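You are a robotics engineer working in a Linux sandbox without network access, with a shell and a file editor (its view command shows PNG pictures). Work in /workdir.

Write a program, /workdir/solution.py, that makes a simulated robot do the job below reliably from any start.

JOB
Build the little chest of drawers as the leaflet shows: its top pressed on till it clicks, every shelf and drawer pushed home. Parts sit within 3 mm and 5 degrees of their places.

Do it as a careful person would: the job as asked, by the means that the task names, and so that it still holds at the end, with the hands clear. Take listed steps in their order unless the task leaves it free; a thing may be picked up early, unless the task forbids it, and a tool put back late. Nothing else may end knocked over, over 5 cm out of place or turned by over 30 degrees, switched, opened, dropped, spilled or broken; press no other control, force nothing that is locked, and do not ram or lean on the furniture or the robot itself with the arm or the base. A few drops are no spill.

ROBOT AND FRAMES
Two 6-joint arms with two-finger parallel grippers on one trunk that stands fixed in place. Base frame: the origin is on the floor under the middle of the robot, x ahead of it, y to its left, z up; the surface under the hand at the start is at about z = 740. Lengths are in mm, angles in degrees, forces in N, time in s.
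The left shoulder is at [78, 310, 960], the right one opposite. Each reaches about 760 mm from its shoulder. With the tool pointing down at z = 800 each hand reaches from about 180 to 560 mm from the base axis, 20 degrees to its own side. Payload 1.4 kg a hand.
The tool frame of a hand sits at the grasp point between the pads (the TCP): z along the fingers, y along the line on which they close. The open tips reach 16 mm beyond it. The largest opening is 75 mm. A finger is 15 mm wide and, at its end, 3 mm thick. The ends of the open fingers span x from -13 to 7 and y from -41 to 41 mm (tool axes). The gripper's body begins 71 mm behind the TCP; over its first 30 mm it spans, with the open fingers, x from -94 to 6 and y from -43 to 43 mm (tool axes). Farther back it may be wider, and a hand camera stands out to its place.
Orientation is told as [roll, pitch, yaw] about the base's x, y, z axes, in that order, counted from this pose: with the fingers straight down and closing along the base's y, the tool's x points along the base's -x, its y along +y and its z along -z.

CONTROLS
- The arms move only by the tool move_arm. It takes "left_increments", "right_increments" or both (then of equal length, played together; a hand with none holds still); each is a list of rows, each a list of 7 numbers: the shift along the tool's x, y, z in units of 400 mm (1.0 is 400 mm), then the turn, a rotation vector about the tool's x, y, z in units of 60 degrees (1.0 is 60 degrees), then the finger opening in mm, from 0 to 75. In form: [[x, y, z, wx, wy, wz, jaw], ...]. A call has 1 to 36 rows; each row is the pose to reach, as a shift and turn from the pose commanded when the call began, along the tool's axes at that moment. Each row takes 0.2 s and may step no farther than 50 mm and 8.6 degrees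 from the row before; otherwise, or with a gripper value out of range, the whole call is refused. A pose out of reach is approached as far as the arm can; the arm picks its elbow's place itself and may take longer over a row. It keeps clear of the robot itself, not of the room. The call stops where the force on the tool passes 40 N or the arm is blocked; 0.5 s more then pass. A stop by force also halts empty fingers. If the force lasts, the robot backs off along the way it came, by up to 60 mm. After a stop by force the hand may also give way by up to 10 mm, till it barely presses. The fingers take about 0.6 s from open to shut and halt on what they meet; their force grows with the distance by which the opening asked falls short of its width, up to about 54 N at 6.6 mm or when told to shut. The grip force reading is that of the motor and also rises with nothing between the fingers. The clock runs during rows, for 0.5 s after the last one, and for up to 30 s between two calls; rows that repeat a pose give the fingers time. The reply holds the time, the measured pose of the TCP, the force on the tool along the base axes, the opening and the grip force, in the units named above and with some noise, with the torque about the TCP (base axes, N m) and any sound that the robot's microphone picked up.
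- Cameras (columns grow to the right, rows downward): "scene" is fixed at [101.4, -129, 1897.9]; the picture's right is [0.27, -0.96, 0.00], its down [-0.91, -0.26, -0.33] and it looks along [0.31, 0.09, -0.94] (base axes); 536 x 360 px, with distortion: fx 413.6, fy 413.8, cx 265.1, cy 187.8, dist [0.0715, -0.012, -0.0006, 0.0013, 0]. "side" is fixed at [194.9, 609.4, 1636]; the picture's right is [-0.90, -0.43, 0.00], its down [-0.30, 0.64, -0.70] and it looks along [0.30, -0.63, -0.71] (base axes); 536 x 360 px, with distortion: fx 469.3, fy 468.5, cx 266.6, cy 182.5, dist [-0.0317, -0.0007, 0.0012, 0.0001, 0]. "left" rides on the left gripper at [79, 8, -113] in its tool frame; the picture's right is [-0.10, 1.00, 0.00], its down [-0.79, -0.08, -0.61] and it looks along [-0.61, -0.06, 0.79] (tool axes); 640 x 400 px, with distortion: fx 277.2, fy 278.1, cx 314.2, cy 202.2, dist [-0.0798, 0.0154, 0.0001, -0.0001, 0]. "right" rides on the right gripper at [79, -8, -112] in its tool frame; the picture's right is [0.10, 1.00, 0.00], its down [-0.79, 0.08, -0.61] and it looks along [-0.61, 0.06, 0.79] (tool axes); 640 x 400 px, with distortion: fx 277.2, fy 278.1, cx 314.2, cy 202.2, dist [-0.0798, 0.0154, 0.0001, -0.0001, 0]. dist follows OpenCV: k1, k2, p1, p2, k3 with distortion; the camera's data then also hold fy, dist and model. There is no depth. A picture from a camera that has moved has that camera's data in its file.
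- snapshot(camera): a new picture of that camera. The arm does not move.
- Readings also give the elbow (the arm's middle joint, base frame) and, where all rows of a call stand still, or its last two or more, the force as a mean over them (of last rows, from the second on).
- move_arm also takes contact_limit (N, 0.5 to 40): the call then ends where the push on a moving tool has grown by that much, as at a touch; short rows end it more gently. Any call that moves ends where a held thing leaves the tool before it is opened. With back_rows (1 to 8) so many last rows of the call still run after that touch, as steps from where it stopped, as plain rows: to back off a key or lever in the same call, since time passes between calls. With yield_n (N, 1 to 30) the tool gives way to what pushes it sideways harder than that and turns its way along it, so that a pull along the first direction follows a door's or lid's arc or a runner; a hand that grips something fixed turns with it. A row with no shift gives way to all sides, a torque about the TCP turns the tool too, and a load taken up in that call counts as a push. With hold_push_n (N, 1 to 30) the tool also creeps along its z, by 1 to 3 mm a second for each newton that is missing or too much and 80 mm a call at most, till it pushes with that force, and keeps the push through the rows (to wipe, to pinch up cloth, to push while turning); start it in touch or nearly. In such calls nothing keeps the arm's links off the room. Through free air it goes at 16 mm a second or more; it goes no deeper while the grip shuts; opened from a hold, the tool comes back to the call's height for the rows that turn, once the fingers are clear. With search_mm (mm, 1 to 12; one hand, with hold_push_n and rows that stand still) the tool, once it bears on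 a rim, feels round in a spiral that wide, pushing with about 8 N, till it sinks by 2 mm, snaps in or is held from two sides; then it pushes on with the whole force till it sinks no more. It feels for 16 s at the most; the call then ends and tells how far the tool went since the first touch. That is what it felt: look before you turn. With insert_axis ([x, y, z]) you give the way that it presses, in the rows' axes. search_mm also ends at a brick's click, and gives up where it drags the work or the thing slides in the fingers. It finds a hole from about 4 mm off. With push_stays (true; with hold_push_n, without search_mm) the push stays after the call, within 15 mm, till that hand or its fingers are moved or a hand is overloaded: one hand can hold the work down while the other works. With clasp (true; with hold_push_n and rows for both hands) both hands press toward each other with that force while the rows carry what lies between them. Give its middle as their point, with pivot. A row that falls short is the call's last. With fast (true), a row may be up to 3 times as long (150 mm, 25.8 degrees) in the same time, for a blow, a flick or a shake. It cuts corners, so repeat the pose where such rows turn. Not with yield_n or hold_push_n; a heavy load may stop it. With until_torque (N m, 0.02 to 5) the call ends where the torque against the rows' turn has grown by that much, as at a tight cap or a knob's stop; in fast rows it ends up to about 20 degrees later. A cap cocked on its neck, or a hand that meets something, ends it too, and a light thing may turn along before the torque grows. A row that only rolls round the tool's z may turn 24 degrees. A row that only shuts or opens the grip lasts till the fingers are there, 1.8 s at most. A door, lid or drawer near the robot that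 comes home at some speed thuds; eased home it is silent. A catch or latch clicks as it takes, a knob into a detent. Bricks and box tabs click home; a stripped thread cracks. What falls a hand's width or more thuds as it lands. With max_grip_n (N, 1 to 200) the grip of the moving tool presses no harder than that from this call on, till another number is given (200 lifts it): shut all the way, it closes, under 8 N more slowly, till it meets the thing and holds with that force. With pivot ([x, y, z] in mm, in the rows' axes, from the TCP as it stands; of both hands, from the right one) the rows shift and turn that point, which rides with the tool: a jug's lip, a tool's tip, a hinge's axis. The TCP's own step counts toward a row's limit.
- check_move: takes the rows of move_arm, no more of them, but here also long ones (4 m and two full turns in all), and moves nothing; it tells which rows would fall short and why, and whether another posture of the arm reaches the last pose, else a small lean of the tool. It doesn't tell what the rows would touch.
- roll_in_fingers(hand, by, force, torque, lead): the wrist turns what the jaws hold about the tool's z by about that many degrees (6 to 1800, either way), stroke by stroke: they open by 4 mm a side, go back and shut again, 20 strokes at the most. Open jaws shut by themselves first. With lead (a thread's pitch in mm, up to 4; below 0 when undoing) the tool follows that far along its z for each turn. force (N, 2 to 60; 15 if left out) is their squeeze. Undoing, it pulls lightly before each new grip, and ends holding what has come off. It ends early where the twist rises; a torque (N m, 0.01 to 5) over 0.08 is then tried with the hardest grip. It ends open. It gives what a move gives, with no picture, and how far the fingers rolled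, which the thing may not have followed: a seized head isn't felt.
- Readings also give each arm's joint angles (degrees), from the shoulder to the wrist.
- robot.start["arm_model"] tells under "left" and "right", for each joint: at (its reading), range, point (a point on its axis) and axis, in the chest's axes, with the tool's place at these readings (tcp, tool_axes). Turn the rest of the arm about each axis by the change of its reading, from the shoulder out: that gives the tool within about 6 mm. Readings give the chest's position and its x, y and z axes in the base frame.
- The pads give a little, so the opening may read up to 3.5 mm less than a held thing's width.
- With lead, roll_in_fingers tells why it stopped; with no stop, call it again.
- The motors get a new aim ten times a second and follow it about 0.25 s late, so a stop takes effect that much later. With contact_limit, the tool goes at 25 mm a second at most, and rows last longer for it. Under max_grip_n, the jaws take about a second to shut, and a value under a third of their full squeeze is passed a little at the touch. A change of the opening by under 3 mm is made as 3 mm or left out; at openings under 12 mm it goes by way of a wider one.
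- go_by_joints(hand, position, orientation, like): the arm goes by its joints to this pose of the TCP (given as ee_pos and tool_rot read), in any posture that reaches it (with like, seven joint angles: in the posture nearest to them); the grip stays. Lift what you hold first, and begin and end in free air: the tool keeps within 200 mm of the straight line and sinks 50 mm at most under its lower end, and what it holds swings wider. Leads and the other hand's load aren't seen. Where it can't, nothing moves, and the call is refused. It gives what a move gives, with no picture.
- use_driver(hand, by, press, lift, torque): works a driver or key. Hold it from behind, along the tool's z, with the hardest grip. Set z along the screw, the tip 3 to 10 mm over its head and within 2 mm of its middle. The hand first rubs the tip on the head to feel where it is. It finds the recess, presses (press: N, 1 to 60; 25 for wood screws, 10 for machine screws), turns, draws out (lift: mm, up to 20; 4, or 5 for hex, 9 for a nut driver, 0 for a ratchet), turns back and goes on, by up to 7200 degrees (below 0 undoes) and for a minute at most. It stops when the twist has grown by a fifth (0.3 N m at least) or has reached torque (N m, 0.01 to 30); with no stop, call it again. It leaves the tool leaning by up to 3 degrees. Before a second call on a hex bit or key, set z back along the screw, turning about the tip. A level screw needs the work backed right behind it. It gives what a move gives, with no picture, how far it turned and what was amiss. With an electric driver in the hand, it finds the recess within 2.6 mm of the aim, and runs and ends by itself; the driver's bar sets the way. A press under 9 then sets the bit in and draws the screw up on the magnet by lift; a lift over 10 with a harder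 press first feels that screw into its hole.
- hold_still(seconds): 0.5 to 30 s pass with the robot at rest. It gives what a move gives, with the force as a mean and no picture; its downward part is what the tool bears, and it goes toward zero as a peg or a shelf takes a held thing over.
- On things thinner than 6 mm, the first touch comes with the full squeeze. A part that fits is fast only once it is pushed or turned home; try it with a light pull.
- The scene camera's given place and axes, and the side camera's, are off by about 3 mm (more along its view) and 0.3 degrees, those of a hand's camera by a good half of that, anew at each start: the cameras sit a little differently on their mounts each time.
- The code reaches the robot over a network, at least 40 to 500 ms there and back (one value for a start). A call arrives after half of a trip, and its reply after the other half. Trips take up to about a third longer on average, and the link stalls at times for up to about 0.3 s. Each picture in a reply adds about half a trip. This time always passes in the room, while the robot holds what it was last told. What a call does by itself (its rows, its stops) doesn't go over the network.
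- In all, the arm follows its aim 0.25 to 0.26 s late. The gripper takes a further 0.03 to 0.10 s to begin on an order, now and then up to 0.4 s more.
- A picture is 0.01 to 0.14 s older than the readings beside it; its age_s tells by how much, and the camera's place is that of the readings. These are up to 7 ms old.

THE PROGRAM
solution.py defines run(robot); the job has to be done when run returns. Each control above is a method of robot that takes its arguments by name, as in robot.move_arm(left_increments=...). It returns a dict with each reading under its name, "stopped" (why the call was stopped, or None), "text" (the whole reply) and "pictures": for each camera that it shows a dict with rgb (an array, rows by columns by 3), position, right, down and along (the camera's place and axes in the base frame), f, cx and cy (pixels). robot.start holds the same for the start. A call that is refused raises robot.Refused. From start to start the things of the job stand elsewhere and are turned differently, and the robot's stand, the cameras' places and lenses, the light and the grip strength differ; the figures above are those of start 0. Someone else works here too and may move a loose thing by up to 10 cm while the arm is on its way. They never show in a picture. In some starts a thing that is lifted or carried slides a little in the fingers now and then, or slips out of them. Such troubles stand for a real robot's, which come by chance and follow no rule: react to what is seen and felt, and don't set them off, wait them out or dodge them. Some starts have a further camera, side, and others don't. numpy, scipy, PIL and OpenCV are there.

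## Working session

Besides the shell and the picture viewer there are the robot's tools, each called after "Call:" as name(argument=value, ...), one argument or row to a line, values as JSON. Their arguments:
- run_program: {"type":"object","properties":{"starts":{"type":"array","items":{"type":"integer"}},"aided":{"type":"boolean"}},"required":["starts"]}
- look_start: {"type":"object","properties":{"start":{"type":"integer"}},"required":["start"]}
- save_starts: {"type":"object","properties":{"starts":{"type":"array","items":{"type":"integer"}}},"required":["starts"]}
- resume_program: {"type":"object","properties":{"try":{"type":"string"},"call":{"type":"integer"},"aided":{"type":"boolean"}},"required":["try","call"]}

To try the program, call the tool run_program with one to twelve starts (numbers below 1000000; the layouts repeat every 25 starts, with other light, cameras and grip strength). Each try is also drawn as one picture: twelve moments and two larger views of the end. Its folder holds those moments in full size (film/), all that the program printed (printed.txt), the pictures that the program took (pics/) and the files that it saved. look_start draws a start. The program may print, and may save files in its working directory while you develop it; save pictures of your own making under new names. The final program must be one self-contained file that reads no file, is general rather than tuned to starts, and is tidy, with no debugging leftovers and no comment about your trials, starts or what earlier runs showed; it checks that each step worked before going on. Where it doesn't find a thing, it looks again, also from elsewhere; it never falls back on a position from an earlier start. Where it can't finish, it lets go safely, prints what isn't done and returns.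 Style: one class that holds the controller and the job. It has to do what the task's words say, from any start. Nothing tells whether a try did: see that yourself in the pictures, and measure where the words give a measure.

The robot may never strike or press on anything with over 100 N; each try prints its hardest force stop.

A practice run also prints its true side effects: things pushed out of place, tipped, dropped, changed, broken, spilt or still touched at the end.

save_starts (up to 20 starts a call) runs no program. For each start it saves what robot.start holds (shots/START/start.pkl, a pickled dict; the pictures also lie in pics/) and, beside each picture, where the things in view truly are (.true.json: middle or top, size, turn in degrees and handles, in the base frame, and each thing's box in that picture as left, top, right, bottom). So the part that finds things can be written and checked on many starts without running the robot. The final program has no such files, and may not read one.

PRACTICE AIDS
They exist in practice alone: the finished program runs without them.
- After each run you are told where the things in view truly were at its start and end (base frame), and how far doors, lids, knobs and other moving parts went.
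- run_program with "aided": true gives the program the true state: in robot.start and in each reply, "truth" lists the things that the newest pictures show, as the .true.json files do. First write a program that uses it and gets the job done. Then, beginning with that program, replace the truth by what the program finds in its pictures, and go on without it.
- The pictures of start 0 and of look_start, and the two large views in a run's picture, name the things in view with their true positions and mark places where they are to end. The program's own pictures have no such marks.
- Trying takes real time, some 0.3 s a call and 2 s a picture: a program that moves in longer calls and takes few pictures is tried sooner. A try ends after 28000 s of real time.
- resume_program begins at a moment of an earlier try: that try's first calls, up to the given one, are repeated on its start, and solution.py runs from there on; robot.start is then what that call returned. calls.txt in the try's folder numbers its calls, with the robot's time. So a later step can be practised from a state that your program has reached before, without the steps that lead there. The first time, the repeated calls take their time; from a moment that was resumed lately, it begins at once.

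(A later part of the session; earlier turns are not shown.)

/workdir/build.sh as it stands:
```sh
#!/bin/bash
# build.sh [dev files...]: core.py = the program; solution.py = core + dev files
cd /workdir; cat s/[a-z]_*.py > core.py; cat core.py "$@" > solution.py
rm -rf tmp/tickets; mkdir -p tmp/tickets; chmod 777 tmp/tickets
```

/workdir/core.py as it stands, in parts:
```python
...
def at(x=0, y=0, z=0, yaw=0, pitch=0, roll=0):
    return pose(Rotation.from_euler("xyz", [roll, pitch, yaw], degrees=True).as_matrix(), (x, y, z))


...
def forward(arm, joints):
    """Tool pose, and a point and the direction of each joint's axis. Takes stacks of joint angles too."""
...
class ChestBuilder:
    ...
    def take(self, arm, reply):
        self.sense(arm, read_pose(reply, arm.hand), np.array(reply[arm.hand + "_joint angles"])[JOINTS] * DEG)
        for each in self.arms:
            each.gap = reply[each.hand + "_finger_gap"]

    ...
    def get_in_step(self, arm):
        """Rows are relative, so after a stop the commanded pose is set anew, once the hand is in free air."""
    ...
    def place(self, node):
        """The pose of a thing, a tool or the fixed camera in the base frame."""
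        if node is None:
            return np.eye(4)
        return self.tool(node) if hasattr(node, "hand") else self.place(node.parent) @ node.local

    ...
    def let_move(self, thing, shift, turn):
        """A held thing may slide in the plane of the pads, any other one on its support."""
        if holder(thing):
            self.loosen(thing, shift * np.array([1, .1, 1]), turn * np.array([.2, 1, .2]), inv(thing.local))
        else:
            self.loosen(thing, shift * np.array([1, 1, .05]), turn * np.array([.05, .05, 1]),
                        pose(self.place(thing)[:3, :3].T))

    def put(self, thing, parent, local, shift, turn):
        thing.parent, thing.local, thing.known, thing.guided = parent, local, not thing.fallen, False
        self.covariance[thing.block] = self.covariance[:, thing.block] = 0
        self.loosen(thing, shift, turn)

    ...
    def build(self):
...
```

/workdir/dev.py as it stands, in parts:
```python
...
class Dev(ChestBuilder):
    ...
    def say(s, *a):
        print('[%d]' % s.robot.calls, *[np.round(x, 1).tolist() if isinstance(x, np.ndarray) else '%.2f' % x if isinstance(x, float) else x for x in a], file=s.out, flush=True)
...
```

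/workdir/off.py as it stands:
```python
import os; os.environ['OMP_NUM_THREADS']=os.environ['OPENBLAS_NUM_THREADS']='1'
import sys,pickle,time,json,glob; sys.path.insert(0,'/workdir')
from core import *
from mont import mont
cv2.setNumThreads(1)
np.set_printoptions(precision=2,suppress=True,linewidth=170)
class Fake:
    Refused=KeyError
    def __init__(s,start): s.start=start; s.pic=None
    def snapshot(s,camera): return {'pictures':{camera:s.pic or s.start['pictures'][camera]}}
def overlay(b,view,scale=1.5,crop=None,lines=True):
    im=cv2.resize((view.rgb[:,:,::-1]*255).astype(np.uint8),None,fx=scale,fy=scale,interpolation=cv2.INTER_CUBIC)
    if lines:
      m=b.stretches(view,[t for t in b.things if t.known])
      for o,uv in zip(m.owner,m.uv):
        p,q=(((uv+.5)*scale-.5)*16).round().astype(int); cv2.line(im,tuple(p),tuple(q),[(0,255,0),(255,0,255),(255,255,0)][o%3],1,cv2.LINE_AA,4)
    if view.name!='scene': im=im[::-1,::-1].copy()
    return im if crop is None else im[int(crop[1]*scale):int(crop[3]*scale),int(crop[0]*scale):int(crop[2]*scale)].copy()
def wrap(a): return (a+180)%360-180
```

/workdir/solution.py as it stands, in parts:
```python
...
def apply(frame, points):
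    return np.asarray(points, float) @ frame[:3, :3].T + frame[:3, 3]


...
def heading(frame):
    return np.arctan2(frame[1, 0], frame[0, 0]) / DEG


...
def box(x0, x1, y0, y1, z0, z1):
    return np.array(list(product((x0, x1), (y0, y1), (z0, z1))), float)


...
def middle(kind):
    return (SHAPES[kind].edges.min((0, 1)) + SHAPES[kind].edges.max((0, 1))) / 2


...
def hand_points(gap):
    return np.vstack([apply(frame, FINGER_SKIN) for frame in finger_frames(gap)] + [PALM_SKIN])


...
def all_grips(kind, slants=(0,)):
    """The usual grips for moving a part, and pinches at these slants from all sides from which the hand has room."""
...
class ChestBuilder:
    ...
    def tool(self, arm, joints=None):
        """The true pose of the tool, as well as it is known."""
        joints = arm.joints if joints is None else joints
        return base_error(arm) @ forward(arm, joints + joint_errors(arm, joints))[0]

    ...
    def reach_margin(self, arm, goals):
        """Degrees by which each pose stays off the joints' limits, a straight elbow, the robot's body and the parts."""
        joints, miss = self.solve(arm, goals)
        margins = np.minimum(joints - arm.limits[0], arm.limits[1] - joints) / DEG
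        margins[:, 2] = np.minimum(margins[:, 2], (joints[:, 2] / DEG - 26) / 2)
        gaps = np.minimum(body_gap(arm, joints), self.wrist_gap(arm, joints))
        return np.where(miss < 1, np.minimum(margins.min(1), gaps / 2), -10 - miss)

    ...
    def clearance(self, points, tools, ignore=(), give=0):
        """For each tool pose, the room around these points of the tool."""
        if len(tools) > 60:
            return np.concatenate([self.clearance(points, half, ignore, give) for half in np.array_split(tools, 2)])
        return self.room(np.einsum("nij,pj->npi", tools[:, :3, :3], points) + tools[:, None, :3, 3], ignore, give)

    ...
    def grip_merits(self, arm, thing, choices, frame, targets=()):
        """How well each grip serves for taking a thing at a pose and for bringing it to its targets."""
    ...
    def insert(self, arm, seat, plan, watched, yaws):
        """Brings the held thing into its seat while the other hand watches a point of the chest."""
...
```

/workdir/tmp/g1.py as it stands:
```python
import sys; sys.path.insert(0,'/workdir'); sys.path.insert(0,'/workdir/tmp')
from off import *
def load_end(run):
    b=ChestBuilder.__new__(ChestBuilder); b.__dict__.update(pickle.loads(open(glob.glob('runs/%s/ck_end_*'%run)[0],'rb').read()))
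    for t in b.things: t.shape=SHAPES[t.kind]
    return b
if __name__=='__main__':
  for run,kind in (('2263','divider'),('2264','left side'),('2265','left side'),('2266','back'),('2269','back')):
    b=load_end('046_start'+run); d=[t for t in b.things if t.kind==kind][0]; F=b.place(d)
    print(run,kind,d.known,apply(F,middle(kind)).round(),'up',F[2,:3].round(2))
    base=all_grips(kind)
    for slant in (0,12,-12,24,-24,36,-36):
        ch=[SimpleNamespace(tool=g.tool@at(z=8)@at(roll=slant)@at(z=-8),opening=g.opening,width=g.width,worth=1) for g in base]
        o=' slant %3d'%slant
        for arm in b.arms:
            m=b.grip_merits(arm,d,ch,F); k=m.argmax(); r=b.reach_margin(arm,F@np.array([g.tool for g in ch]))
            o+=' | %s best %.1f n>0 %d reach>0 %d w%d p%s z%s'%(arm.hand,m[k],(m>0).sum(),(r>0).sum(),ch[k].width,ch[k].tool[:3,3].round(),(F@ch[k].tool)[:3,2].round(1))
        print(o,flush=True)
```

```bash
cd /workdir; cp final_057.py solution.py; ls runs/058_start2312/*.pkl; cat runs/058_start2312/printed.txt; grep -n "TROUBLE\|STEP\|STOPPED\|TEXT" runs/058_start2312/log.txt | cut -c1-220 | head -30; awk '/STEP stand the right/{p=1} /STEP stand the divider/{p=0} p' runs/058_start2312/log.txt | cut -c1-200 | head -50; sed -n 330,544p s/d_seeing.py
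```

```text
runs/058_start2312/ck_end_818.pkl
runs/058_start2312/ck_s10_340.pkl
runs/058_start2312/ck_s11_386.pkl
runs/058_start2312/ck_s12_447.pkl
runs/058_start2312/ck_s13_509.pkl
runs/058_start2312/ck_s14_573.pkl
runs/058_start2312/ck_s15_635.pkl
runs/058_start2312/ck_s16_694.pkl
runs/058_start2312/ck_s17_750.pkl
runs/058_start2312/ck_s18_811.pkl
runs/058_start2312/ck_s19_817.pkl
runs/058_start2312/ck_s1_35.pkl
runs/058_start2312/ck_s2_50.pkl
runs/058_start2312/ck_s3_64.pkl
runs/058_start2312/ck_s4_93.pkl
runs/058_start2312/ck_s5_127.pkl
runs/058_start2312/ck_s6_179.pkl
runs/058_start2312/ck_s7_220.pkl
runs/058_start2312/ck_s8_245.pkl
runs/058_start2312/ck_s9_293.pkl
runs/058_start2312/moves.pkl
runs/058_start2312/states.pkl
1:[0] STEP look the parts over
48:[35] STEP lay the top aside
63:[50] STEP set the plinth
75:[64] STEP stand the right side
113:[93] STEP stand the divider
156:[127] STEP stand the left side
225:[179] STEP slide the back down
274:[220] STEP press the top on
297:[239] TEXT ['heard: snap']
304:[245] STEP slide a wood shelf in
366:[293] STEP slide a wood shelf in
429:[340] STEP slide a wood shelf in
488:[386] STEP slide a wood shelf in
569:[447] STEP slide a blue drawer in
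642:[509] STEP slide a blue drawer in
720:[573] STEP slide a yellow drawer in
790:[635] STEP slide a yellow drawer in
859:[694] STEP slide a red drawer in
924:[750] STEP slide a red drawer in
994:[811] STEP check the chest
[64] STEP stand the right side
[64] grip l right w 12 1 [-46.0, 0.0, 70.0] [0.8, 0.0, -0.6] at [553.6, 79.4, 771.1] -0.06 up [0.0, -0.0, 1.0]
[64] route r 2 [170.0, -460.0, 1010.0] 0.2s
[65] route l 3 [461.6, 79.5, 879.6] 0.3s
[67] look l  cam moved 1.2 0.19 board:62/65 plint:81/81 top:31/88 right:117/60 divid:70/62 left:140/59 back:51/51 lost: 0.1s
[68] settle l 1 err [-0.8, -0.8, 0.2] [-0.2, -0.0, 0.1]
[69] look l  cam moved 2.2 0.19 board:61/62 plint:73/80 top:22/82 right:130/62 divid:78/53 left:134/56 back:53/42 lost: 0.1s
[70] settle l 1 err [-1.0, 0.2, -1.1] [0.1, 0.3, 0.1]
[71] jaw l 0 11.80 57.10
[72] route l 2 [449.0, -170.8, 942.3] 0.4s
[74] look l  cam moved 2.1 0.18 board:6/83 plint:33/93 right:70/70 b0:44/65 b1:57/66 y0:38/66 r0:63/78 r1:44/67 lost: 0.1s
[74] route r 2 [403.5, -289.9, 982.9] 0.2s
[76] look r  cam moved 0.5 0.09 board:36/57 plint:74/93 top:109/83 right:58/68 divid:27/29 left:11/52 back:10/77 shelf0:49/84 shelf1:20/65 shelf3:9/82 b0:8/75 y1:5/96 lost: 0.1s
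[77] settle l 1 err [-0.4, -1.2, 0.7] [-0.2, -0.1, -0.3]
[78] look l  cam moved 2.1 0.10 board:6/83 plint:93/87 right:70/67 b0:42/57 b1:53/73 y0:32/62 y1:48/73 r0:56/69 r1:40/65 lost: 0.1s
[79] look r  cam moved 0.3 0.06 board:26/64 plint:37/85 top:107/84 right:75/63 shelf0:49/86 shelf1:20/67 shelf3:9/80 b0:8/83 y1:5/98 lost: 0.1s
[79]   support right 0.64
[79]   offset right [-0.8, -1.7, -0.6]
[80] settle l 1 err [0.5, 0.6, -0.4] [-0.0, -0.1, 0.0]
[81] look l  cam moved 1.9 0.11 board:6/85 plint:93/86 right:70/70 b0:44/59 b1:53/72 y0:32/63 y1:50/72 r0:56/69 r1:40/65 lost: 0.1s
[82] look r  cam moved 0.2 0.03 board:26/63 plint:37/84 top:107/84 right:75/61 shelf0:51/83 shelf1:20/68 shelf3:9/82 b0:8/87 y1:5/98 lost: 0.1s
[82]   support right 0.65
[82]   offset right [-1.1, 0.6, -1.8]
[84] look l  cam moved 2.1 0.11 board:6/84 plint:107/86 right:59/71 b0:47/63 b1:48/70 y0:33/76 y1:66/65 r0:42/67 r1:41/70 lost: 0.1s
[85] look r  cam moved 0.4 0.08 board:16/71 plint:33/81 top:84/74 right:66/63 shelf0:51/82 shelf1:20/64 shelf3:7/66 b0:8/85 y1:5/96 lost: 0.1s
[85]   support right 0.66
[85]   offset right [[-0.4, 0.2, 3.4], [-0.4, 0.2, 2.6]]
[85] TRIAL U 0 1 9 [0.0, 0.0, 0.0] [-0.4, 0.2, 3.4] [-0.3, -0.8, 0.0]
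[87] look l  cam moved 2.0 0.10 board:7/85 plint:139/86 right:55/75 b0:43/63 b1:49/71 y0:32/72 y1:74/62 r0:41/66 r1:41/69 lost: 0.1s
[88] look r  cam moved 0.2 0.04 board:16/73 plint:33/82 top:80/75 right:64/62 shelf0:51/82 shelf1:20/68 shelf3:6/77 b0:8/86 y1:5/97 lost: 0.1s
[88]   support right 0.67
[88]   offset right [-0.3, 0.2, 0.7]
[90] jaw l 32 31.50 0.10
[92] look l  cam moved 2.6 0.10 board:6/83 plint:110/81 right:122/78 b0:43/61 b1:46/64 y0:31/65 y1:84/65 r0:61/68 r1:31/67 lost: 0.2s
[93] look r  cam moved 0.2 0.06 board:15/65 plint:33/82 top:85/85 right:78/64 divid:13/30 shelf0:51/82 shelf1:20/72 shelf3:6/79 b0:8/87 y1:5/97 lost: 0.1s
[93]   support right 0.72
[93]   offset right [0.3, 0.5, 0.0]
[93] CHECKPOINT s4 real 109 wait 86 cpu 25
        maps = (np.dstack([tensor, colour_match(sample(view.rgb, uv), colour)]) * valid[..., None]).astype(np.float32)
        scores = []
        for yaw in yaws:
            template, (high, wide) = face_template(kind, yaw, step)
            padded = np.pad(maps, ((high, high), (wide, wide), (0, 0)))
            scores.append(cv2.matchTemplate(padded, template, cv2.TM_CCORR))
        scores, found = np.array(scores), []
        for _ in range(5):
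            k, i, j = np.unravel_index(scores.argmax(), scores.shape)
            found.append((scores[k, i, j], at(xs[i], ys[j], level, yaws[k])))
            scores[:, max(i - 5, 0):i + 6, max(j - 5, 0):j + 6] = -1
        return found

    def guesses(self, view, thing):
        """Level poses that a lost thing may have: near its last place or, if new or told by its colour, anywhere."""
        last = thing.local
        if thing is self.plinth and len(self.family(thing)) > 1:
            shifts = sorted(product(range(-100, 101, 25), repeat=2), key=np.linalg.norm)[:57]
            marked = self.top if self.top.parent is thing else thing
            seat = np.eye(4) if marked is thing else marked.local
            found = self.candidates(view, marked.kind, marked.colour, last[:2, 3], (200, 200),
                                    BOARD_TOP + seat[2, 3], heading(last) + np.arange(-88, 90, 4))
            return [(frame @ inv(seat), 3) for _, frame in found] + [(last @ at(*shift), 9) for shift in shifts]
        if thing.kind not in FACE_HEIGHT:
            return [(last, 3), (last, 8)]
        regions = [(last[:2, 3], (200, 200), last[2, 3])] * seen_before(thing)
        if thing.kind == "drawer" or not regions:
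            regions.append((self.board.local[:2, 3], (260, 540), BOARD_TOP + RAIL_HEIGHT * (thing.kind == "shelf")))
        found = [guess for region in regions
                 for guess in self.candidates(view, thing.kind, thing.colour, *region, np.arange(-90, 90, 4))]
        return [(last, 2)] * seen_before(thing) + [
            (frame, 2.5) for score, frame in found if score > .5 and not self.overlaps(thing, frame)
            and self.clearance(SKINS[thing.kind], frame[None], self.things, 9)[0] > 0]

    def search(self, view, thing):
        """Looks for a lost thing that stands level, or for a drawer also tilted."""
        if thing.fallen:
            return False
        before, results = self.belief(), []
        for frame, spread in self.guesses(view, thing):
            self.put(thing, None, frame, .3, .2)
            self.let_move(thing, spread, min(spread, 6))
            fitted = self.fit(view, self.family(thing), .5 if thing.kind == "drawer" and view.name in HANDS else .42)
            if not fitted and thing.kind == "drawer" and thing.support > .25:
                self.loosen(thing, 2, 8)
                fitted = self.fit(view, [thing], .58, 3)
            if fitted and self.handle_agrees(view, thing):
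                shown, support = self.agreement(thing)
                if shown > 15 * min(len(self.family(thing)), 4):
                    results.append((support, self.belief()))
            thing.known = False
            self.restore(before)
        if results:
            self.restore(max(results, key=lambda result: result[0])[1])
            thing.known, thing.knob = True, 0
            self.loosen(thing, 1, 1)
            self.let_move(thing, 2, 2)
            if thing.kind == "drawer":
                self.find_knob(view, thing)
        return thing.known

    def handle_agrees(self, view, thing):
        """The top and the plinth look alike but for the top's dark handle."""
        if thing.kind not in HANDLE_SPOTS or len(self.family(thing)) > 1:
            return True
        height = FACE_HEIGHT[thing.kind]
        handle = self.colours(view, thing, HANDLE_SPOTS[thing.kind])
        face = self.colours(view, thing, box(-55, 55, -45, 45, height, height))
        if min(len(handle), len(face)) < 4:
            return False
        return (handle[:, 1].mean() < .85 * face[:, 1].mean()) == (thing is self.top)

    def overlaps(self, thing, frame):
        points = apply(frame, self.random.uniform(thing.shape.low, thing.shape.high, (60, 3)))
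        for other in self.things:
            if other.known and other is not thing and other is not self.board and other.parent is not thing:
                local = apply(inv(self.place(other)), points)
                if ((local > other.shape.low) & (local < other.shape.high)).all(1).mean() > .15:
                    return True
        return False

    def search_all(self, view):
        missed = set()
        for thing in self.things:
            if not (thing.known or thing.fallen or (thing.kind, thing.colour) in missed or self.search(view, thing)):
                missed.add((thing.kind, thing.colour))

    def with_clues(self, view, thing):
        """Adds to a view its edges and a thing's colour where the other things don't explain them, and their depth."""
        view.camera = camera = self.camera(view.name)[0]
        grid = np.stack(np.meshgrid(*[np.arange(.5, size, 2) for size in view.size]), -1)
        flat = cv2.undistortPoints(((grid - view.centre) / view.focal).reshape(-1, 1, 2), np.eye(3), view.dist)
        rays = np.c_[flat[:, 0], np.ones(len(flat))] @ camera[:3, :3].T
        depths = np.array([np.full(len(rays), 5000.)] + [
            first_hit(shape, apply(inv(frame), camera[:3, 3]), rays @ frame[:3, :3], margin)
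            for shape, frame, margin in self.solids(view, thing)])
        surfaces = 2 * depths.argmin(0) + (camera[2, 3] + depths.min(0) * rays[:, 2] > BOARD_TOP + 5)
        depth, surfaces = (image.reshape(grid.shape[:2]).repeat(2, 0).repeat(2, 1)
                           for image in (depths.min(0), surfaces))
        colour = colour_match(view.rgb, thing.colour) if thing.colour else np.zeros(depth.shape)
        alike = np.isin(surfaces, [one for one in np.unique(surfaces) if (colour[surfaces == one] > 0).mean() > .6])
        colour[(cv2.dilate((alike | (surfaces < 2)).astype(np.uint8), np.ones((5, 5))) > 0) & (colour > 0)] = 0
        ends = self.stretches(view, [other for other in self.tracked() if other is not thing]).uv
        fresh = np.ones(depth.shape, np.uint8)
        cv2.polylines(fresh, (ends + .2 * (ends - ends[:, ::-1])).round().astype(np.int32), False, 0, 3)
        view.clues = np.dstack([edge_tensor(view.channels) * fresh[..., None], colour, depth]).astype(np.float32)
        return view

    def climb(self, kind, views, frames, vary):
        """The pose that the views bear out best. Guesses at a part's middle climb side by side; the worst drop out."""
        broods = frames[:, None]
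        for blur, kept in zip(np.geomspace(7, .7, 16), np.geomspace(len(frames) / 60, 4, 16).astype(int)):
            scores = sum(evidence(kind, broods.reshape(-1, 4, 4), view, blur) for view in views)
            scores = scores.reshape(broods.shape[:2])
            best = broods[np.arange(len(broods)), scores.argmax(1)][np.argsort(-scores.max(1))[:kept]]
            broods = vary(best.repeat(min(len(frames) // 4 // kept, 200), 0), blur).reshape(kept, -1, 4, 4)
            broods[:, 0] = best
        return best[0] @ at(*-middle(kind))

    def slid_pose(self, thing, view):
        """Where a view shows a held thing that may have slid and swung downward between the pads."""
        pads, centre = self.tool(thing.parent) @ at(z=8), at(*middle(thing.kind))
        start = self.place(thing) @ centre

        def possible(frames):
            gripped = np.linalg.solve(frames @ inv(centre), pads[:, 3])[:, :3]
            beyond = np.maximum(thing.shape.low - gripped, gripped - thing.shape.high).max(1)
            rises = (frames[:, :3, 3] - start[:3, 3]) @ np.c_[start[:3, 2], (0, 0, 1)]
            slides = np.linalg.norm(gripped - apply(centre @ inv(start), pads[:3, 3]), axis=1)
            return (slides < 80) & (beyond < 20) & (rises.min(1) < 15)

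        def vary(frames, size):
            moved = pads @ jostled(inv(pads) @ frames, (1.2 * size, 0, 1.2 * size), (0, size, 0), self.random)
            return np.where(possible(moved)[:, None, None], moved, frames)

        frames = pads @ jostled(np.array([np.eye(4)] * 15000), (30, 0, 30), (0, 35, 0), self.random) @ inv(pads) @ start
        frames = frames[np.argsort(~possible(frames))[:4000]]
        return self.climb(thing.kind, [self.with_clues(view, thing)], frames, vary)

    def fallen_pose(self, thing, views, centre):
        """Where the views show a thing that lies anyhow on the others, around a centre.

        A panel may also have toppled in its own plane, and stick in a slot of the rack or the plinth.
        """
        above = np.r_[centre, 1e5]
        rays = np.c_[np.array(list(product(range(-300, 301, 3), repeat=2))), np.full(201 ** 2, BOARD_TOP - 9 - 1e5)]
        solids = [(other.shape, self.place(other)) for other in self.tracked()]
        shares = np.min([first_hit(shape, apply(inv(frame), above), rays @ frame[:3, :3], -1)
                         for shape, frame in solids], 0, initial=1)
        ground = (1e5 + shares * rays[:, 2] + 1).reshape(201, 201)
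        slotted = np.where(ground < BOARD_TOP + 26, np.minimum(ground, BOARD_TOP), ground)
        is_panel, across = thing.kind in RACK_SLOTS, thing.shape.high - thing.shape.low < 20

        def vary(frames, size):
            frames = jostled(frames, 1.2 * size, 1.5 * min(size, 15), self.random)
            frames[::5] = frames[::5] @ FLIPS[self.random.integers(4, size=len(frames[::5]))]
            frames[:, 0, 3] = np.maximum(frames[:, 0, 3], self.board.local[0, 3] + TABLE_EDGE)
            if size > 1.6:
                points = (SKINS[thing.kind] - middle(thing.kind)) @ frames[:, :3, :3].transpose(0, 2, 1)
                cells = np.clip((points[..., :2] + frames[:, None, :2, 3] - centre) / 3 + 100.5, 0, 200).astype(int)
                low, high = ((level[tuple(cells.T)].T - points[..., 2]).max(1) for level in (slotted, ground))
                on_edge = is_panel & (np.abs(frames[:, 2, :3] @ across) < .2)
                frames[:, 2, 3] = np.where(on_edge, np.clip(frames[:, 2, 3], low, high), high)
            return frames

        frames = np.array([at(*centre, 2000, yaw) for yaw in range(0, 360, 3)] * 100)
        frames = frames @ RESTS[self.random.choice(6, len(frames), p=(.35, .15, .15, .15, .1, .1))]
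        frames[::4] = pose(thing.local[:3, :3], np.r_[centre, 2000])
        frames = vary(frames, 50)
        if is_panel:
            toppled = jostled(np.array([at(z=-30)] * 4000), 35 * ~across, 55 * across, self.random)
            frames = np.concatenate([frames, vary(thing.local @ at(*middle(thing.kind)) @ toppled, 1.7)])
        return self.climb(thing.kind, views, frames, vary)

    def fit_board(self, view, guesses, spread):
        """Fits the parts board and the panels in its rack from each scored guess, and tells whether they are there."""
        before, results = self.belief(), []
        kit = [self.board, *self.uprights, self.back]
        for score, frame in guesses:
            self.restore(before)
            self.put(self.board, None, frame, (spread, spread, 0), (0, 0, min(spread / 6, 2)))
            for thing in kit[1:]:
                self.put(thing, self.board, RACK_SLOTS[thing.kind], 0, 0)
            self.fit(view, kit, 0)
            support = self.board.support + np.mean([thing.support for thing in self.uprights])
            results.append((score + support, support, self.belief()))
        _, support, belief = max(results, key=lambda result: result[0])
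        if support < .75:
            self.restore(before)
            for thing in kit:
                thing.known = False
            return False
        self.restore(belief)
        for thing in self.uprights:
            self.loosen(thing, .3, .3)
        self.loosen(self.back, (.5, 1.5, .5), (.5, 3, .5))
        return True

    def find_board(self):
        """Finds the parts board and what lies on it with the fixed camera, or else the board with the left hand's."""
        view, before = self.snapshot("scene"), self.belief()
        self.covariance[self.scene.block, self.scene.block] *= 1e-4
        found = self.candidates(view, "board", "brown", (450, -150), (400, 750), BOARD_TOP, np.arange(-15, 16, 1.5), 4.)
        if self.fit_board(view, found, 6):
            self.put(self.board, None, self.board.local, 0, 0)
            self.loosen(self.scene, 1, .1)
            self.search_all(view)
            return
        self.restore(before)
        anywhere = [(0, at(x, y, BOARD_TOP)) for x, y in product(range(370, 560, 60), range(-350, 101, 45))]
        for y, yaw in ((300, -50), (220, -30), (150, -10)):
            self.travel(self.left, tool_at(300, y, 1010, yaw, 10))
            if self.fit_board(self.snapshot("left"), anywhere, 20):
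                return
        raise RuntimeError("the parts board was not found")
```

```bash
cd /workdir && cat > tmp/x_2312.py <<'E'
RESUME = '/workdir/runs/058_start2312/ck_s3_64.pkl'
def script(b):
    d = b.uprights[0]; d.fallen = True; b.put(d, None, at(z=70) @ b.place(d), 0, 0); b.let_move(b.plinth, 5, 3); b.let_move(b.top, 3, 2)
    for a in b.arms:
        b.take(a, b.robot.start); a.in_step = False; a.load = None; a.jaw = 75. if a.gap > 40 else 0.; a.haven = None; a.lead = np.zeros(6)
        a.command, a.commanded = a.joints.copy(), forward(a, a.joints)[0]
    for a in b.arms: b.get_in_step(a); b.say(a.hand, a.in_step, a.gap)
    import itertools
    steps = Dev.steps; Dev.steps = lambda s: itertools.islice(steps(s), 1)
    b.build()
    for line in open('log.txt'):
        if 'TROUBLE' in line: print(line.strip())
E
./build.sh dev.py tmp/x_2312.py; ls -d runs/05[12]_* | head -30 | tr '\n' ' '
```

```text
runs/051_start2272 runs/051_start2273 runs/051_start2274 runs/051_start2275 runs/051_start2276 runs/051_start2277 runs/051_start2278 runs/051_start2279 runs/051_start2280 runs/051_start2281 runs/051_start2282 runs/051_start2283 runs/052_start2284 runs/052_start2285 runs/052_start2286 runs/052_start2287 runs/052_start2288 runs/052_start2289 runs/052_start2290 runs/052_start2291 runs/052_start2292 runs/052_start2293 runs/052_start2294 runs/052_start2295 
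```

Call:
resume_program(
  try="057_start2312",
  call=76,
  aided=true,
)

```text
start 2312: the program ran to its end; ended at 463 s after 67 calls; force stops 0; side effects: none; picture: runs/059_start2312/film.png
truly, at the start (base frame, mm): chest side middle [556.0, 178.0, 833.0], turned -90.0 degrees; chest divider middle [550.0, 134.0, 833.0], turned -90.0 degrees; chest side middle [556.0, 90.0, 833.0], turned -90.0 degrees; chest back panel middle [550.0, 217.0, 820.0], turned 0.0 degrees; chest shelf middle [375.0, 200.0, 761.0], turned -90.0 degrees; chest shelf middle [375.0, 114.0, 761.0], turned -90.0 degrees; chest shelf middle [375.0, 28.0, 761.0], turned -90.0 degrees; chest shelf middle [375.0, -58.0, 761.0], turned -90.0 degrees; blue screw drawer middle [344.0, -581.0, 768.0], turned 76.0 degrees; blue screw drawer middle [542.0, -360.0, 768.0], turned -90.0 degrees; yellow screw drawer middle [339.0, -188.0, 768.0], turned 42.0 degrees; yellow screw drawer middle [551.0, -605.0, 768.0], turned -106.0 degrees; red screw drawer middle [543.0, -445.0, 768.0], turned -90.0 degrees; red screw drawer middle [320.0, -386.0, 768.0], turned 31.0 degrees; chest top middle [556.0, -30.0, 771.0], turned -170.0 degrees; hinge box middle [360.0, -835.0, 748.0], turned -6.0 degrees
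truly, at the end (base frame, mm): chest side middle [556.0, 178.0, 833.0], turned -90.0 degrees; chest divider middle [550.0, 138.0, 833.0], turned -90.0 degrees; chest side middle [514.0, 64.0, 780.0], turned 1.0 degrees; chest back panel middle [550.0, 217.0, 820.0], turned 0.0 degrees; chest shelf middle [375.0, 200.0, 761.0], turned -90.0 degrees; chest shelf middle [375.0, 114.0, 761.0], turned -90.0 degrees; chest shelf middle [375.0, 28.0, 761.0], turned -90.0 degrees; chest shelf middle [375.0, -58.0, 761.0], turned -90.0 degrees; blue screw drawer middle [344.0, -581.0, 768.0], turned 76.0 degrees; blue screw drawer middle [542.0, -360.0, 768.0], turned -90.0 degrees; yellow screw drawer middle [339.0, -188.0, 768.0], turned 43.0 degrees; yellow screw drawer middle [551.0, -605.0, 768.0], turned -106.0 degrees; red screw drawer middle [542.0, -445.0, 768.0], turned -90.0 degrees; red screw drawer middle [320.0, -386.0, 768.0], turned 31.0 degrees; chest top middle [371.0, 74.0, 786.0], turned -179.0 degrees
Not done: stand the right side, and all that follows.
[88] TROUBLE stand the right side no hand can get at the right side
[94] TROUBLE stand the right side no hand can get at the right side
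[100] TROUBLE stand the right side no hand can get at the right side
[106] TROUBLE stand the right side no hand can get at the right side
[112] TROUBLE stand the right side no hand can get at the right side
[118] TROUBLE stand the right side no hand can get at the right side
[124] TROUBLE stand the right side no hand can get at the right side
[130] TROUBLE stand the right side no hand can get at the right side
```

```bash
cd /workdir; cp final_057.py solution.py; cut -c1-200 runs/059_start2312/log.txt | head -40; cat > tmp/g3.py <<'E'
import sys; sys.path.insert(0,'/workdir'); sys.path.insert(0,'/workdir/tmp')
from g1 import *
b=load_end('059_start2312'); d=b.uprights[0]; F=b.place(d); kind=d.kind
print(d.known,apply(F,middle(kind)).round(),'\n',F.round(2),'\nboard',b.board.local[:3,3],heading(b.board.local),'top',b.place(b.top)[:3,3])
print('corner z',apply(F,box(-58,70,0,0,0,130))[::1].round()[[0,1,4,5]], 'tenons',apply(F,[(0,0,-11),(0,0,141)]).round())
for slants in ((0,),(26,-26,36,-36)):
    ch=all_grips(kind,slants); T=F@np.array([g.tool for g in ch])
    for arm in b.arms:
        r=b.reach_margin(arm,T); m=b.grip_merits(arm,d,ch,F)
        c=np.array([b.clearance(hand_points(g.opening),t[None],[d],5)[0] for g,t in zip(ch,T)])
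        print(slants,arm.hand,len(ch),'reach',(r>0).sum(),'clear',(c>0).sum(),'both',((r>0)&(c>0)).sum(),'best',m.max().round(1))
        for k in np.argsort(-np.minimum(r,c))[:4]: print('    r%.1f c%.1f'%(r[k],c[k]),ch[k].width,ch[k].tool[:3,3].round(),T[k][:3,3].round(),T[k][:3,2].round(2))
E
python tmp/g3.py; for r in runs/05[12]_* runs/04[5-9]_* runs/050_*; do if grep -q "Not done" $r/printed.txt; then echo $r $(grep TROUBLE $r/log.txt | tail -1 | cut -c1-120) $(ls $r/ck_end*); fi; done
```

```text
[65] left True 0.00
[66] right True 58.10
[66] STEP stand the right side
[67] route l 3 [464.8, 54.0, 911.0] 0.9s
[69] look l  cam moved 0.9 0.24 board:92/28 plint:97/77 top:23/28 divid:104/19 left:68/65 back:36/49 shelf3:5/94 lost:right 0.5s
[69] search right False [553.6, 79.4, 841.1] -0.06
[69] route l 2 [461.9, 87.9, 911.0] 0.2s
[71] look l  cam moved 1.6 0.16 board:90/36 plint:114/76 top:43/29 divid:106/13 left:85/49 back:48/35 shelf0:19/78 b0:18/55 lost:right 0.6s
[71] search right False [553.6, 79.4, 841.1] -0.06
[71] route l 3 [170.0, 460.0, 1010.0] 1.2s
[72] route r 2 [510.6, -5.6, 911.0] 0.3s
[74] look r  cam moved 0.5 0.07 board:72/24 top:155/59 divid:122/25 left:30/53 back:3/88 shelf1:1/4 shelf2:6/54 shelf3:50/78 lost:right 0.5s
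[74] search right False [553.6, 79.4, 841.1] -0.06
[74] route r 3 [479.2, 23.1, 911.0] 0.3s
[76] look r  cam moved 0.5 0.21 board:74/24 plint:33/90 top:71/56 divid:112/15 left:33/63 back:16/60 shelf2:3/91 shelf3:54/73 lost:right 0.4s
[76] search right False [553.6, 79.4, 841.1] -0.06
[76] HUNT right 5 [534.7, 53.8, 775.2] 85.79 up [0.0, -9.9, -1.5] 13s
[76] HUNT right 5 [517.4, 53.1, 780.4] -91.58 up [-0.1, -10.0, -0.4] 12s
[76] HUNT right 5 [517.7, 52.8, 780.1] -92.00 up [0.0, -10.0, -0.3] 11s
[76] route r 2 [170.0, -460.0, 1010.0] 0.2s
[77] route l 2 [444.3, 79.6, 944.8] 0.3s
[79] look l  cam moved 0.9 0.22 board:49/57 plint:83/76 top:30/80 right:93/71 divid:38/34 left:142/49 back:52/31 shelf0:35/78 shelf1:3/96 b0:49/61 y0:39/62 y1:34/67 r1:42/56 lost: 0.5s
[79] route l 2 [170.0, 460.0, 1010.0] 0.2s
[80] route r 2 [480.6, 41.0, 860.3] 0.3s
[82] look r  cam moved 0.7 0.15 board:29/56 plint:46/83 top:23/75 right:107/72 divid:75/17 left:40/78 back:32/57 shelf3:34/72 lost: 0.3s
[82] route r 2 [170.0, -460.0, 1010.0] 0.3s
[83] route l 2 [443.7, 80.5, 945.3] 0.3s
[85] look l  cam moved 1.2 0.19 board:51/58 plint:83/76 top:31/84 right:92/70 divid:34/28 left:143/49 back:52/30 shelf0:35/78 shelf1:1/98 b0:49/63 y0:39/66 y1:32/67 r1:41/58 lost: 0.5s
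[85] route l 2 [170.0, 460.0, 1010.0] 0.3s
[86] route r 2 [481.1, 40.7, 859.4] 0.3s
[88] look r  cam moved 0.6 0.08 board:30/57 plint:46/83 top:19/71 right:102/74 divid:76/17 left:44/73 back:34/52 shelf3:32/76 lost: 0.3s
[88] TROUBLE stand the right side no hand can get at the right side
[88] route r 2 [170.0, -460.0, 1010.0] 0.3s
[89] route l 2 [443.6, 80.4, 945.3] 0.3s
[91] look l  cam moved 1.3 0.13 board:51/59 plint:79/77 top:31/85 right:91/69 divid:34/24 left:144/50 back:52/29 shelf0:35/79 shelf1:2/98 b0:50/63 y0:42/65 y1:34/67 r1:40/56 lost: 0.5s
[91] route l 2 [170.0, 460.0, 1010.0] 0.2s
[92] route r 2 [481.1, 40.7, 859.4] 0.3s
[94] look r  cam moved 0.3 0.15 board:29/57 plint:46/83 top:23/75 right:107/72 divid:74/17 left:40/74 back:33/53 shelf3:34/76 lost: 0.4s
[94] TROUBLE stand the right side no hand can get at the right side
[94] route r 2 [170.0, -460.0, 1010.0] 0.3s
True [517.  54. 780.] 
 [[ -0.03  -0.04   1.   455.57]
 [ -1.    -0.    -0.03  61.69]
 [  0.    -1.    -0.04 782.77]
 [  0.     0.     0.     1.  ]] 
board [ 468.13 -210.63  749.03] -0.06483377186934187 top [373.93  63.31 764.11]
corner z [[457. 120. 783.]
 [587. 116. 778.]
 [453.  -8. 783.]
 [583. -12. 778.]] tenons [[445.  62. 783.]
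 [596.  57. 778.]]
(0,) left 195 reach 11 clear 1 both 0 best -1.5
    r3.1 c-3.0 12 [46. -0. 13.] [467.  15. 782.] [ 0.88  0.47 -0.03]
    r-1.5 c-3.5 12 [44.  0. 12.] [466.  17. 782.] [ 1.   -0.03 -0.04]
    r1.6 c-3.7 12 [ 2. -0. -3.] [452.  60. 783.] [ 0.88  0.47 -0.03]
    r20.0 c-3.9 64 [ -0.  -5. -20.] [436.  62. 788.] [ 0.85 -0.03 -0.53]
(0,) right 195 reach 6 clear 1 both 0 best -0.1
    r-2.5 c-3.8 12 [ 0.  0. -4.] [452.  62. 783.] [ 1.   -0.03 -0.04]
    r20.0 c-3.9 64 [ -0.  -5. -20.] [436.  62. 788.] [ 0.85 -0.03 -0.53]
    r1.9 c-3.9 12 [-45.   0.  12.] [469. 106. 782.] [ 0.96 -0.29 -0.03]
    r1.6 c-4.2 12 [ 1.  0. -4.] [452.  61. 783.] [ 0.97  0.23 -0.04]
(26, -26, 36, -36) left 354 reach 39 clear 0 both 0 best -0.3
    r-2.4 c-3.9 12 [46. -4. 14.] [468.  15. 787.] [ 0.57  0.55 -0.61]
    r11.8 c-4.3 12 [-46.  -3.  14.] [471. 108. 785.] [ 0.6  -0.66 -0.46]
    r2.4 c-4.3 12 [-47.  -3.  14.] [471. 108. 785.] [ 0.41 -0.79 -0.45]
    r20.0 c-4.3 12 [-46.  -3.  13.] [470. 107. 785.] [ 0.75 -0.47 -0.47]
(26, -26, 36, -36) right 354 reach 30 clear 0 both 0 best -6.1
    r20.0 c-3.9 12 [46. -4. 14.] [468.  15. 787.] [ 0.57  0.55 -0.61]
    r18.8 c-4.4 12 [-44.  -3.  13.] [470. 105. 785.] [ 0.88 -0.03 -0.47]
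    r20.0 c-4.6 12 [46. -3. 14.] [468.  15. 786.] [ 0.64  0.61 -0.46]
    r20.0 c-4.6 12 [46. -3. 13.] [467.  16. 786.] [ 0.77  0.42 -0.47]
runs/051_start2274 [353] TROUBLE slide the back down the fingers missed the back runs/051_start2274/ck_end_355.pkl
runs/051_start2276 [275] TROUBLE slide the back down no hand can get at the back runs/051_start2276/ck_end_276.pkl
runs/051_start2279 [45] TROUBLE lay the top aside the top slipped runs/051_start2279/ck_end_82.pkl
runs/051_start2280 [162] TROUBLE stand the right side the right side is not where it was runs/051_start2280/ck_end_163.pkl
runs/051_start2283 [165] TROUBLE slide the back down the back slipped runs/051_start2283/ck_end_240.pkl
runs/052_start2288 [325] TROUBLE stand the divider the divider is not where it was runs/052_start2288/ck_end_326.pkl
runs/052_start2293 [180] TROUBLE stand the right side no hand can get at the right side runs/052_start2293/ck_end_181.pkl
runs/046_start2263 [159] TROUBLE stand the divider no hand can get at the divider runs/046_start2263/ck_end_160.pkl
runs/046_start2264 [199] TROUBLE stand the left side no hand can get at the left side runs/046_start2264/ck_end_200.pkl
runs/046_start2265 [235] TROUBLE stand the left side the fingers missed the left side runs/046_start2265/ck_end_237.pkl
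runs/046_start2266 [223] TROUBLE slide the back down no hand can get at the back runs/046_start2266/ck_end_224.pkl
runs/046_start2269 [220] TROUBLE slide the back down no hand can get at the back runs/046_start2269/ck_end_221.pkl
runs/049_start2264 [223] TROUBLE stand the left side the left side cannot be passed on runs/049_start2264/ck_end_233.pkl
```

```bash
cd /workdir && for r in runs/04[5-9]_* runs/05[0-2]_*; do [ -f $r/log.txt ] && grep -q "DROP \(right\|left\|divid\|back\)\|HUNT \(right\|left\|divid\|back\)" $r/log.txt && { echo "== $r $(grep -c 'Not done' $r/printed.txt)"; grep "DROP \(right\|left\|divid\|back\)\|grip . \(right\|left\|divid\|back\) w [0-9.]* 0.4\|TROUBLE \(stand\|slide the back\)" $r/log.txt | sed 's/stand the [a-z]* side //; s/stand the divider //; s/slide the back down //' | cut -c1-150 | awk '{k=$2$3$4$5$6} k!=p{print} {p=k}' | head -9; }; done
```

```text
== runs/045_start2252 0
[124] grip r divid w 12 0.40 [-47.5, 0.0, 14.0] [0.9, 0.0, 0.5] at [523.9, 127.1, 796.2] -0.05 up [-0.7, 0.0, 0.7]
== runs/046_start2260 0
[113] DROP divid [519.0, 98.0, 877.7] [-0.0, 0.0, 1.0]
[115] TROUBLE the divider slipped
[127] grip l divid w 64 0.40 [0.0, 2.6, 150.7] [-0.0, -0.3, -1.0] at [483.9, 118.4, 799.6] -26.62 up [0.9, -0.0, 0.5]
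[138] grip r divid w 12 0.40 [47.9, -0.0, 66.0] [-1.0, 0.0, -0.3] at [344.6, -23.0, 838.1] -105.94 up [0.7, 0.3, 0.7]
== runs/046_start2261 0
[73] DROP right [540.6, 77.6, 874.4] [-0.0, 0.0, 1.0]
[75] TROUBLE the right side slipped
== runs/046_start2262 0
[167] DROP back [459.7, 99.0, 844.0] [0.1, 0.1, 1.0]
[169] TROUBLE not dropped
[172] TROUBLE the back has slid in the fingers
== runs/046_start2263 1
[108] DROP divid [563.5, 76.7, 876.3] [-0.0, 0.0, 1.0]
[110] TROUBLE the divider slipped
[123] TROUBLE no hand can get at the divider
== runs/046_start2264 1
[146] DROP left [576.0, 80.6, 877.9] [-0.0, 0.0, 1.0]
[148] TROUBLE the left side slipped
[163] TROUBLE no hand can get at the left side
== runs/046_start2265 1
[171] DROP left [583.9, 119.8, 884.1] [-0.0, 0.0, 1.0]
[173] TROUBLE the left side slipped
[194] TROUBLE the fingers missed the left side
== runs/046_start2266 1
[169] DROP back [531.4, 223.7, 852.8] [-0.0, 0.0, 1.0]
[171] TROUBLE the back slipped
[187] TROUBLE no hand can get at the back
== runs/046_start2267 0
[104] DROP divid [561.3, -22.6, 881.4] [-0.0, 0.0, 1.0]
[106] TROUBLE the divider slipped
[116] grip r divid w 12 0.40 [44.0, 0.0, 118.0] [0.0, 0.0, -1.0] at [536.3, 60.6, 782.5] 78.94 up [0.0, -1.0, 0.3]
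[202] DROP back [442.3, 76.8, 845.2] [0.0, 0.1, 1.0]
[204] TROUBLE not dropped
[207] TROUBLE the back has slid in the fingers
== runs/046_start2268 0
[73] DROP right [517.8, 173.1, 876.0] [-0.0, 0.0, 1.0]
[75] TROUBLE the right side slipped
== runs/046_start2269 1
[166] DROP back [448.6, 141.1, 847.9] [0.0, 0.1, 1.0]
[168] TROUBLE the back slipped
[184] TROUBLE no hand can get at the back
== runs/046_start2270 0
[192] DROP back [487.6, 117.8, 844.1] [0.0, 0.1, 1.0]
[194] TROUBLE not dropped
[197] TROUBLE the back has slid in the fingers
== runs/046_start2271 0
[98] DROP divid [520.4, 59.8, 878.5] [-0.0, 0.0, 1.0]
[100] TROUBLE the divider slipped
[112] grip l divid w 64 0.40 [0.0, 2.6, 150.7] [-0.0, -0.3, -1.0] at [483.3, 77.2, 796.4] -26.72 up [0.8, -0.0, 0.5]
[123] TROUBLE the divider has slid in the fingers
[127] grip r divid w 12 0.40 [47.5, -0.0, 63.0] [-0.9, 0.0, 0.5] at [356.9, -43.4, 860.6] -118.05 up [0.7, 0.5, 0.6]
== runs/048_start2263 0
[160] grip l divid w 12 0.40 [-46.7, 4.1, 16.0] [0.8, -0.6, -0.0] at [566.7, 28.7, 765.8] 10.16 up [-0.2, 1.0, 0.1]
[171] grip r divid w 12 0.40 [2.8, 0.0, 128.8] [-0.7, 0.0, -0.7] at [379.7, -3.6, 858.6] -59.53 up [-0.4, 0.4, 0.8]
[256] DROP back [520.9, 175.1, 848.4] [0.0, 0.1, 1.0]
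[258] TROUBLE the back slipped
[270] grip l back w 6 0.40 [4.1, 54.3, 119.3] [-0.6, -0.7, -0.4] at [397.8, 331.7, 746.9] 120.55 up [1.0, 0.1, 0.2]
== runs/051_start2273 0
[131] DROP left [575.9, 129.2, 881.3] [-0.0, 0.0, 1.0]
[133] TROUBLE the left side slipped
[143] TROUBLE the left side is not where it was
[151] TROUBLE the fingers missed the left side
[162] grip l left w 12 0.40 [-3.9, 0.0, 127.0] [1.0, 0.0, -0.3] at [577.0, 143.4, 790.4] -0.96 up [-0.0, -0.7, 0.7]
[174] grip r left w 12 0.40 [-1.0, 0.0, -3.9] [0.3, 0.0, 1.0] at [274.1, -16.5, 937.1] -61.27 up [-0.4, -0.9, -0.3]
== runs/051_start2274 1
[260] DROP back [367.5, 24.8, 862.3] [0.0, 0.0, 1.0]
[262] TROUBLE the back slipped
[346] grip l back w 6 0.40 [-0.0, -4.0, 12.0] [0.0, 1.0, -0.0] at [416.9, 378.6, 799.3] 88.52 up [0.5, -0.9, 0.0]
[353] TROUBLE the fingers missed the back
== runs/051_start2276 1
[74] DROP right [494.8, -51.6, 874.4] [-0.1, -0.0, 1.0]
[76] TROUBLE the right side slipped
[88] grip l right w 12 0.40 [-46.6, -4.1, 113.3] [0.8, 0.6, 0.2] at [514.0, -28.8, 779.0] -40.37 up [0.0, -1.0, 0.0]
[101] TROUBLE the right side has slid in the fingers
[105] grip r right w 64 0.40 [-0.0, -5.0, -19.7] [0.0, 0.5, 0.9] at [278.9, -0.8, 895.8] -83.31 up [-0.5, -0.9, -0.2]
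[220] DROP back [404.5, 54.8, 858.4] [0.0, 0.1, 1.0]
[222] TROUBLE the back slipped
[239] TROUBLE no hand can get at the back
== runs/051_start2280 1
[93] DROP right [556.3, 162.4, 879.4] [0.0, 0.0, 1.0]
[95] TROUBLE the right side slipped
[119] grip r right w 12 0.40 [46.0, 0.0, 117.5] [-0.5, 0.0, -0.9] at [666.7, 18.7, 762.0] 127.12 up [0.4, -0.8, 0.5]
[127] TROUBLE the fingers missed the right side
[145] grip r right w 12 0.40 [45.0, 0.0, 117.9] [-0.3, 0.0, -1.0] at [680.7, 18.3, 753.3] 108.05 up [0.2, -0.8, 0.6]
[148] TROUBLE the right side is not where it was
[159] grip r right w 12 0.40 [45.0, -0.0, 117.9] [-0.3, 0.0, -1.0] at [670.2, 14.4, 761.1] 108.01 up [0.2, -0.8, 0.6]
[162] TROUBLE the right side is not where it was
== runs/051_start2281 0
[99] DROP divid [561.9, 64.1, 876.0] [-0.0, 0.0, 1.0]
[101] TROUBLE the divider slipped
[120] grip l divid w 12 0.40 [45.0, 0.0, 117.9] [-0.3, 0.0, -1.0] at [544.1, 146.4, 773.8] 70.85 up [0.3, -0.9, 0.3]
[130] grip r divid w 12 0.40 [46.0, -0.0, 61.5] [-0.5, 0.0, 0.9] at [379.0, -46.6, 899.6] -157.90 up [0.7, 0.7, 0.1]
[143] grip l divid w 12 0.40 [47.5, -0.0, 116.0] [-0.9, 0.0, -0.5] at [289.0, -88.2, 912.7] 151.59 up [0.6, 0.8, -0.1]
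[157] grip r divid w 64 0.40 [-0.0, -9.7, -13.6] [0.0, 1.0, 0.3] at [308.9, -22.0, 964.1] 85.76 up [0.9, -0.0, -0.4]
== runs/051_start2283 1
[163] DROP back [362.5, 17.4, 862.8] [0.0, 0.1, 1.0]
[165] TROUBLE the back slipped
== runs/052_start2284 0
[73] DROP right [491.1, 16.1, 876.8] [-0.0, 0.0, 1.0]
[75] TROUBLE the right side slipped
[89] grip l right w 12 0.40 [-46.3, -4.1, 14.7] [0.7, 0.6, 0.4] at [523.4, 45.8, 762.5] -46.10 up [-0.1, -1.0, 0.1]
[100] DROP right [387.2, 4.1, 886.0] [-0.5, -0.8, -0.4]
[102] TROUBLE not dropped
[105] grip r right w 12 0.40 [46.8, 0.0, 13.2] [-0.7, 0.0, 0.7] at [288.7, -14.9, 952.3] -114.38 up [-0.3, -0.6, -0.8]
[118] grip l right w 12 0.40 [47.5, 0.0, 116.0] [-0.9, 0.0, -0.5] at [382.9, -46.0, 902.9] -129.15 up [1.0, 0.2, 0.1]
[132] grip r right w 64 0.40 [0.0, 5.0, -19.7] [-0.0, -0.5, 0.9] at [274.4, -88.1, 925.3] 133.01 up [0.7, 0.6, -0.4]
[145] grip l right w 12 0.40 [46.8, -0.0, 13.2] [-0.7, 0.0, 0.7] at [249.3, 0.7, 894.3] 75.39 up [0.5, 0.7, -0.4]
== runs/052_start2285 0
[104] DROP divid [527.3, 5.7, 875.9] [-0.1, 0.0, 1.0]
[106] TROUBLE the divider slipped
[133] DROP divid [515.8, -36.8, 880.0] [-0.1, -0.0, 1.0]
[135] TROUBLE the divider slipped
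== runs/052_start2288 1
[198] DROP divid [523.9, -146.0, 874.2] [-0.1, 0.0, 1.0]
[200] TROUBLE the divider slipped
[323] grip r divid w 64 0.40 [0.0, 0.0, -21.0] [-0.0, -0.0, 1.0] at [581.5, -284.6, 836.2] -71.55 up [-0.4, -0.6, -0.7]
[325] TROUBLE the divider is not where it was
== runs/052_start2291 0
[131] DROP divid [562.1, -8.7, 879.3] [-0.1, 0.0, 1.0]
[133] TROUBLE the divider slipped
[149] grip l divid w 12 0.40 [46.3, -4.1, 17.3] [-0.7, 0.6, -0.4] at [473.9, -16.8, 773.5] 57.66 up [0.1, -1.0, 0.1]
[161] grip r divid w 64 0.40 [-0.0, -0.0, -21.0] [0.0, 0.0, 1.0] at [312.3, -110.8, 935.4] 79.56 up [0.8, 0.1, -0.5]
[174] grip l divid w 12 0.40 [47.9, -0.0, 15.0] [-1.0, 0.0, 0.3] at [312.9, -26.6, 967.2] 70.29 up [0.3, 0.5, -0.8]
[187] grip r divid w 12 0.40 [-2.0, 0.0, -3.5] [0.5, -0.0, 0.9] at [284.8, 15.8, 919.0] 65.42 up [0.3, 0.9, -0.5]
[200] grip l divid w 12 0.40 [47.5, -0.0, 63.0] [-0.9, 0.0, 0.5] at [311.1, -60.0, 953.2] 68.82 up [0.6, -0.0, -0.8]
[213] grip r divid w 12 0.40 [1.0, 0.0, 129.9] [-0.3, 0.0, -1.0] at [310.5, 48.7, 879.4] 173.41 up [0.8, -0.5, 0.1]
== runs/052_start2293 1
[97] DROP right [503.1, 73.4, 878.1] [-0.0, 0.0, 1.0]
[99] TROUBLE the right side slipped
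[113] grip l right w 64 0.40 [-3.1, -9.3, -11.0] [0.4, 0.9, -0.0] at [528.2, 99.9, 759.9] -34.79 up [-0.1, -1.0, 0.1]
[123] TROUBLE the fingers missed the right side
[124] grip l right w 64 0.40 [-3.1, -9.3, -11.0] [0.4, 0.9, -0.0] at [528.3, 100.0, 759.8] -34.77 up [-0.1, -1.0, 0.1]
[126] TROUBLE the right side is not where it was
[126] grip l right w 12 0.40 [-46.9, -3.1, 63.4] [0.8, 0.4, 0.4] at [560.3, 92.0, 759.6] -19.98 up [-0.1, -1.0, 0.1]
[132] TROUBLE the left arm was stopped
[134] grip r right w 12 0.40 [-46.3, -4.1, 14.7] [0.7, 0.6, 0.4] at [560.3, 91.8, 759.6] -20.07 up [-0.1, -1.0, 0.1]
== runs/052_start2294 0
[103] DROP divid [517.0, 127.8, 883.2] [-0.0, 0.0, 1.0]
[105] TROUBLE the divider slipped
[122] grip l divid w 64 0.40 [0.0, 2.6, 150.7] [-0.0, -0.3, -1.0] at [481.6, 134.8, 797.3] -24.53 up [0.9, 0.1, 0.5]
[133] grip r divid w 12 0.40 [47.9, -0.0, 64.0] [-1.0, 0.0, 0.3] at [333.0, -34.6, 854.8] -99.47 up [0.6, 0.2, 0.7]
[184] DROP left [542.3, 96.7, 884.0] [-0.0, 0.0, 1.0]
[186] TROUBLE the left side slipped
[197] grip l left w 12 0.40 [-47.9, 0.0, 17.0] [1.0, 0.0, -0.3] at [566.6, 85.6, 791.4] -28.32 up [-0.7, -0.0, 0.7]
[208] grip r left w 12 0.40 [0.0, 0.0, -4.0] [-0.0, 0.0, 1.0] at [292.8, -12.0, 934.9] -91.31 up [-0.6, -0.5, -0.5]
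[268] TROUBLE the back has slid in the fingers
== runs/052_start2295 0
[149] DROP left [568.5, 154.7, 878.0] [0.0, -0.0, 1.0]
[151] TROUBLE the left side slipped
```

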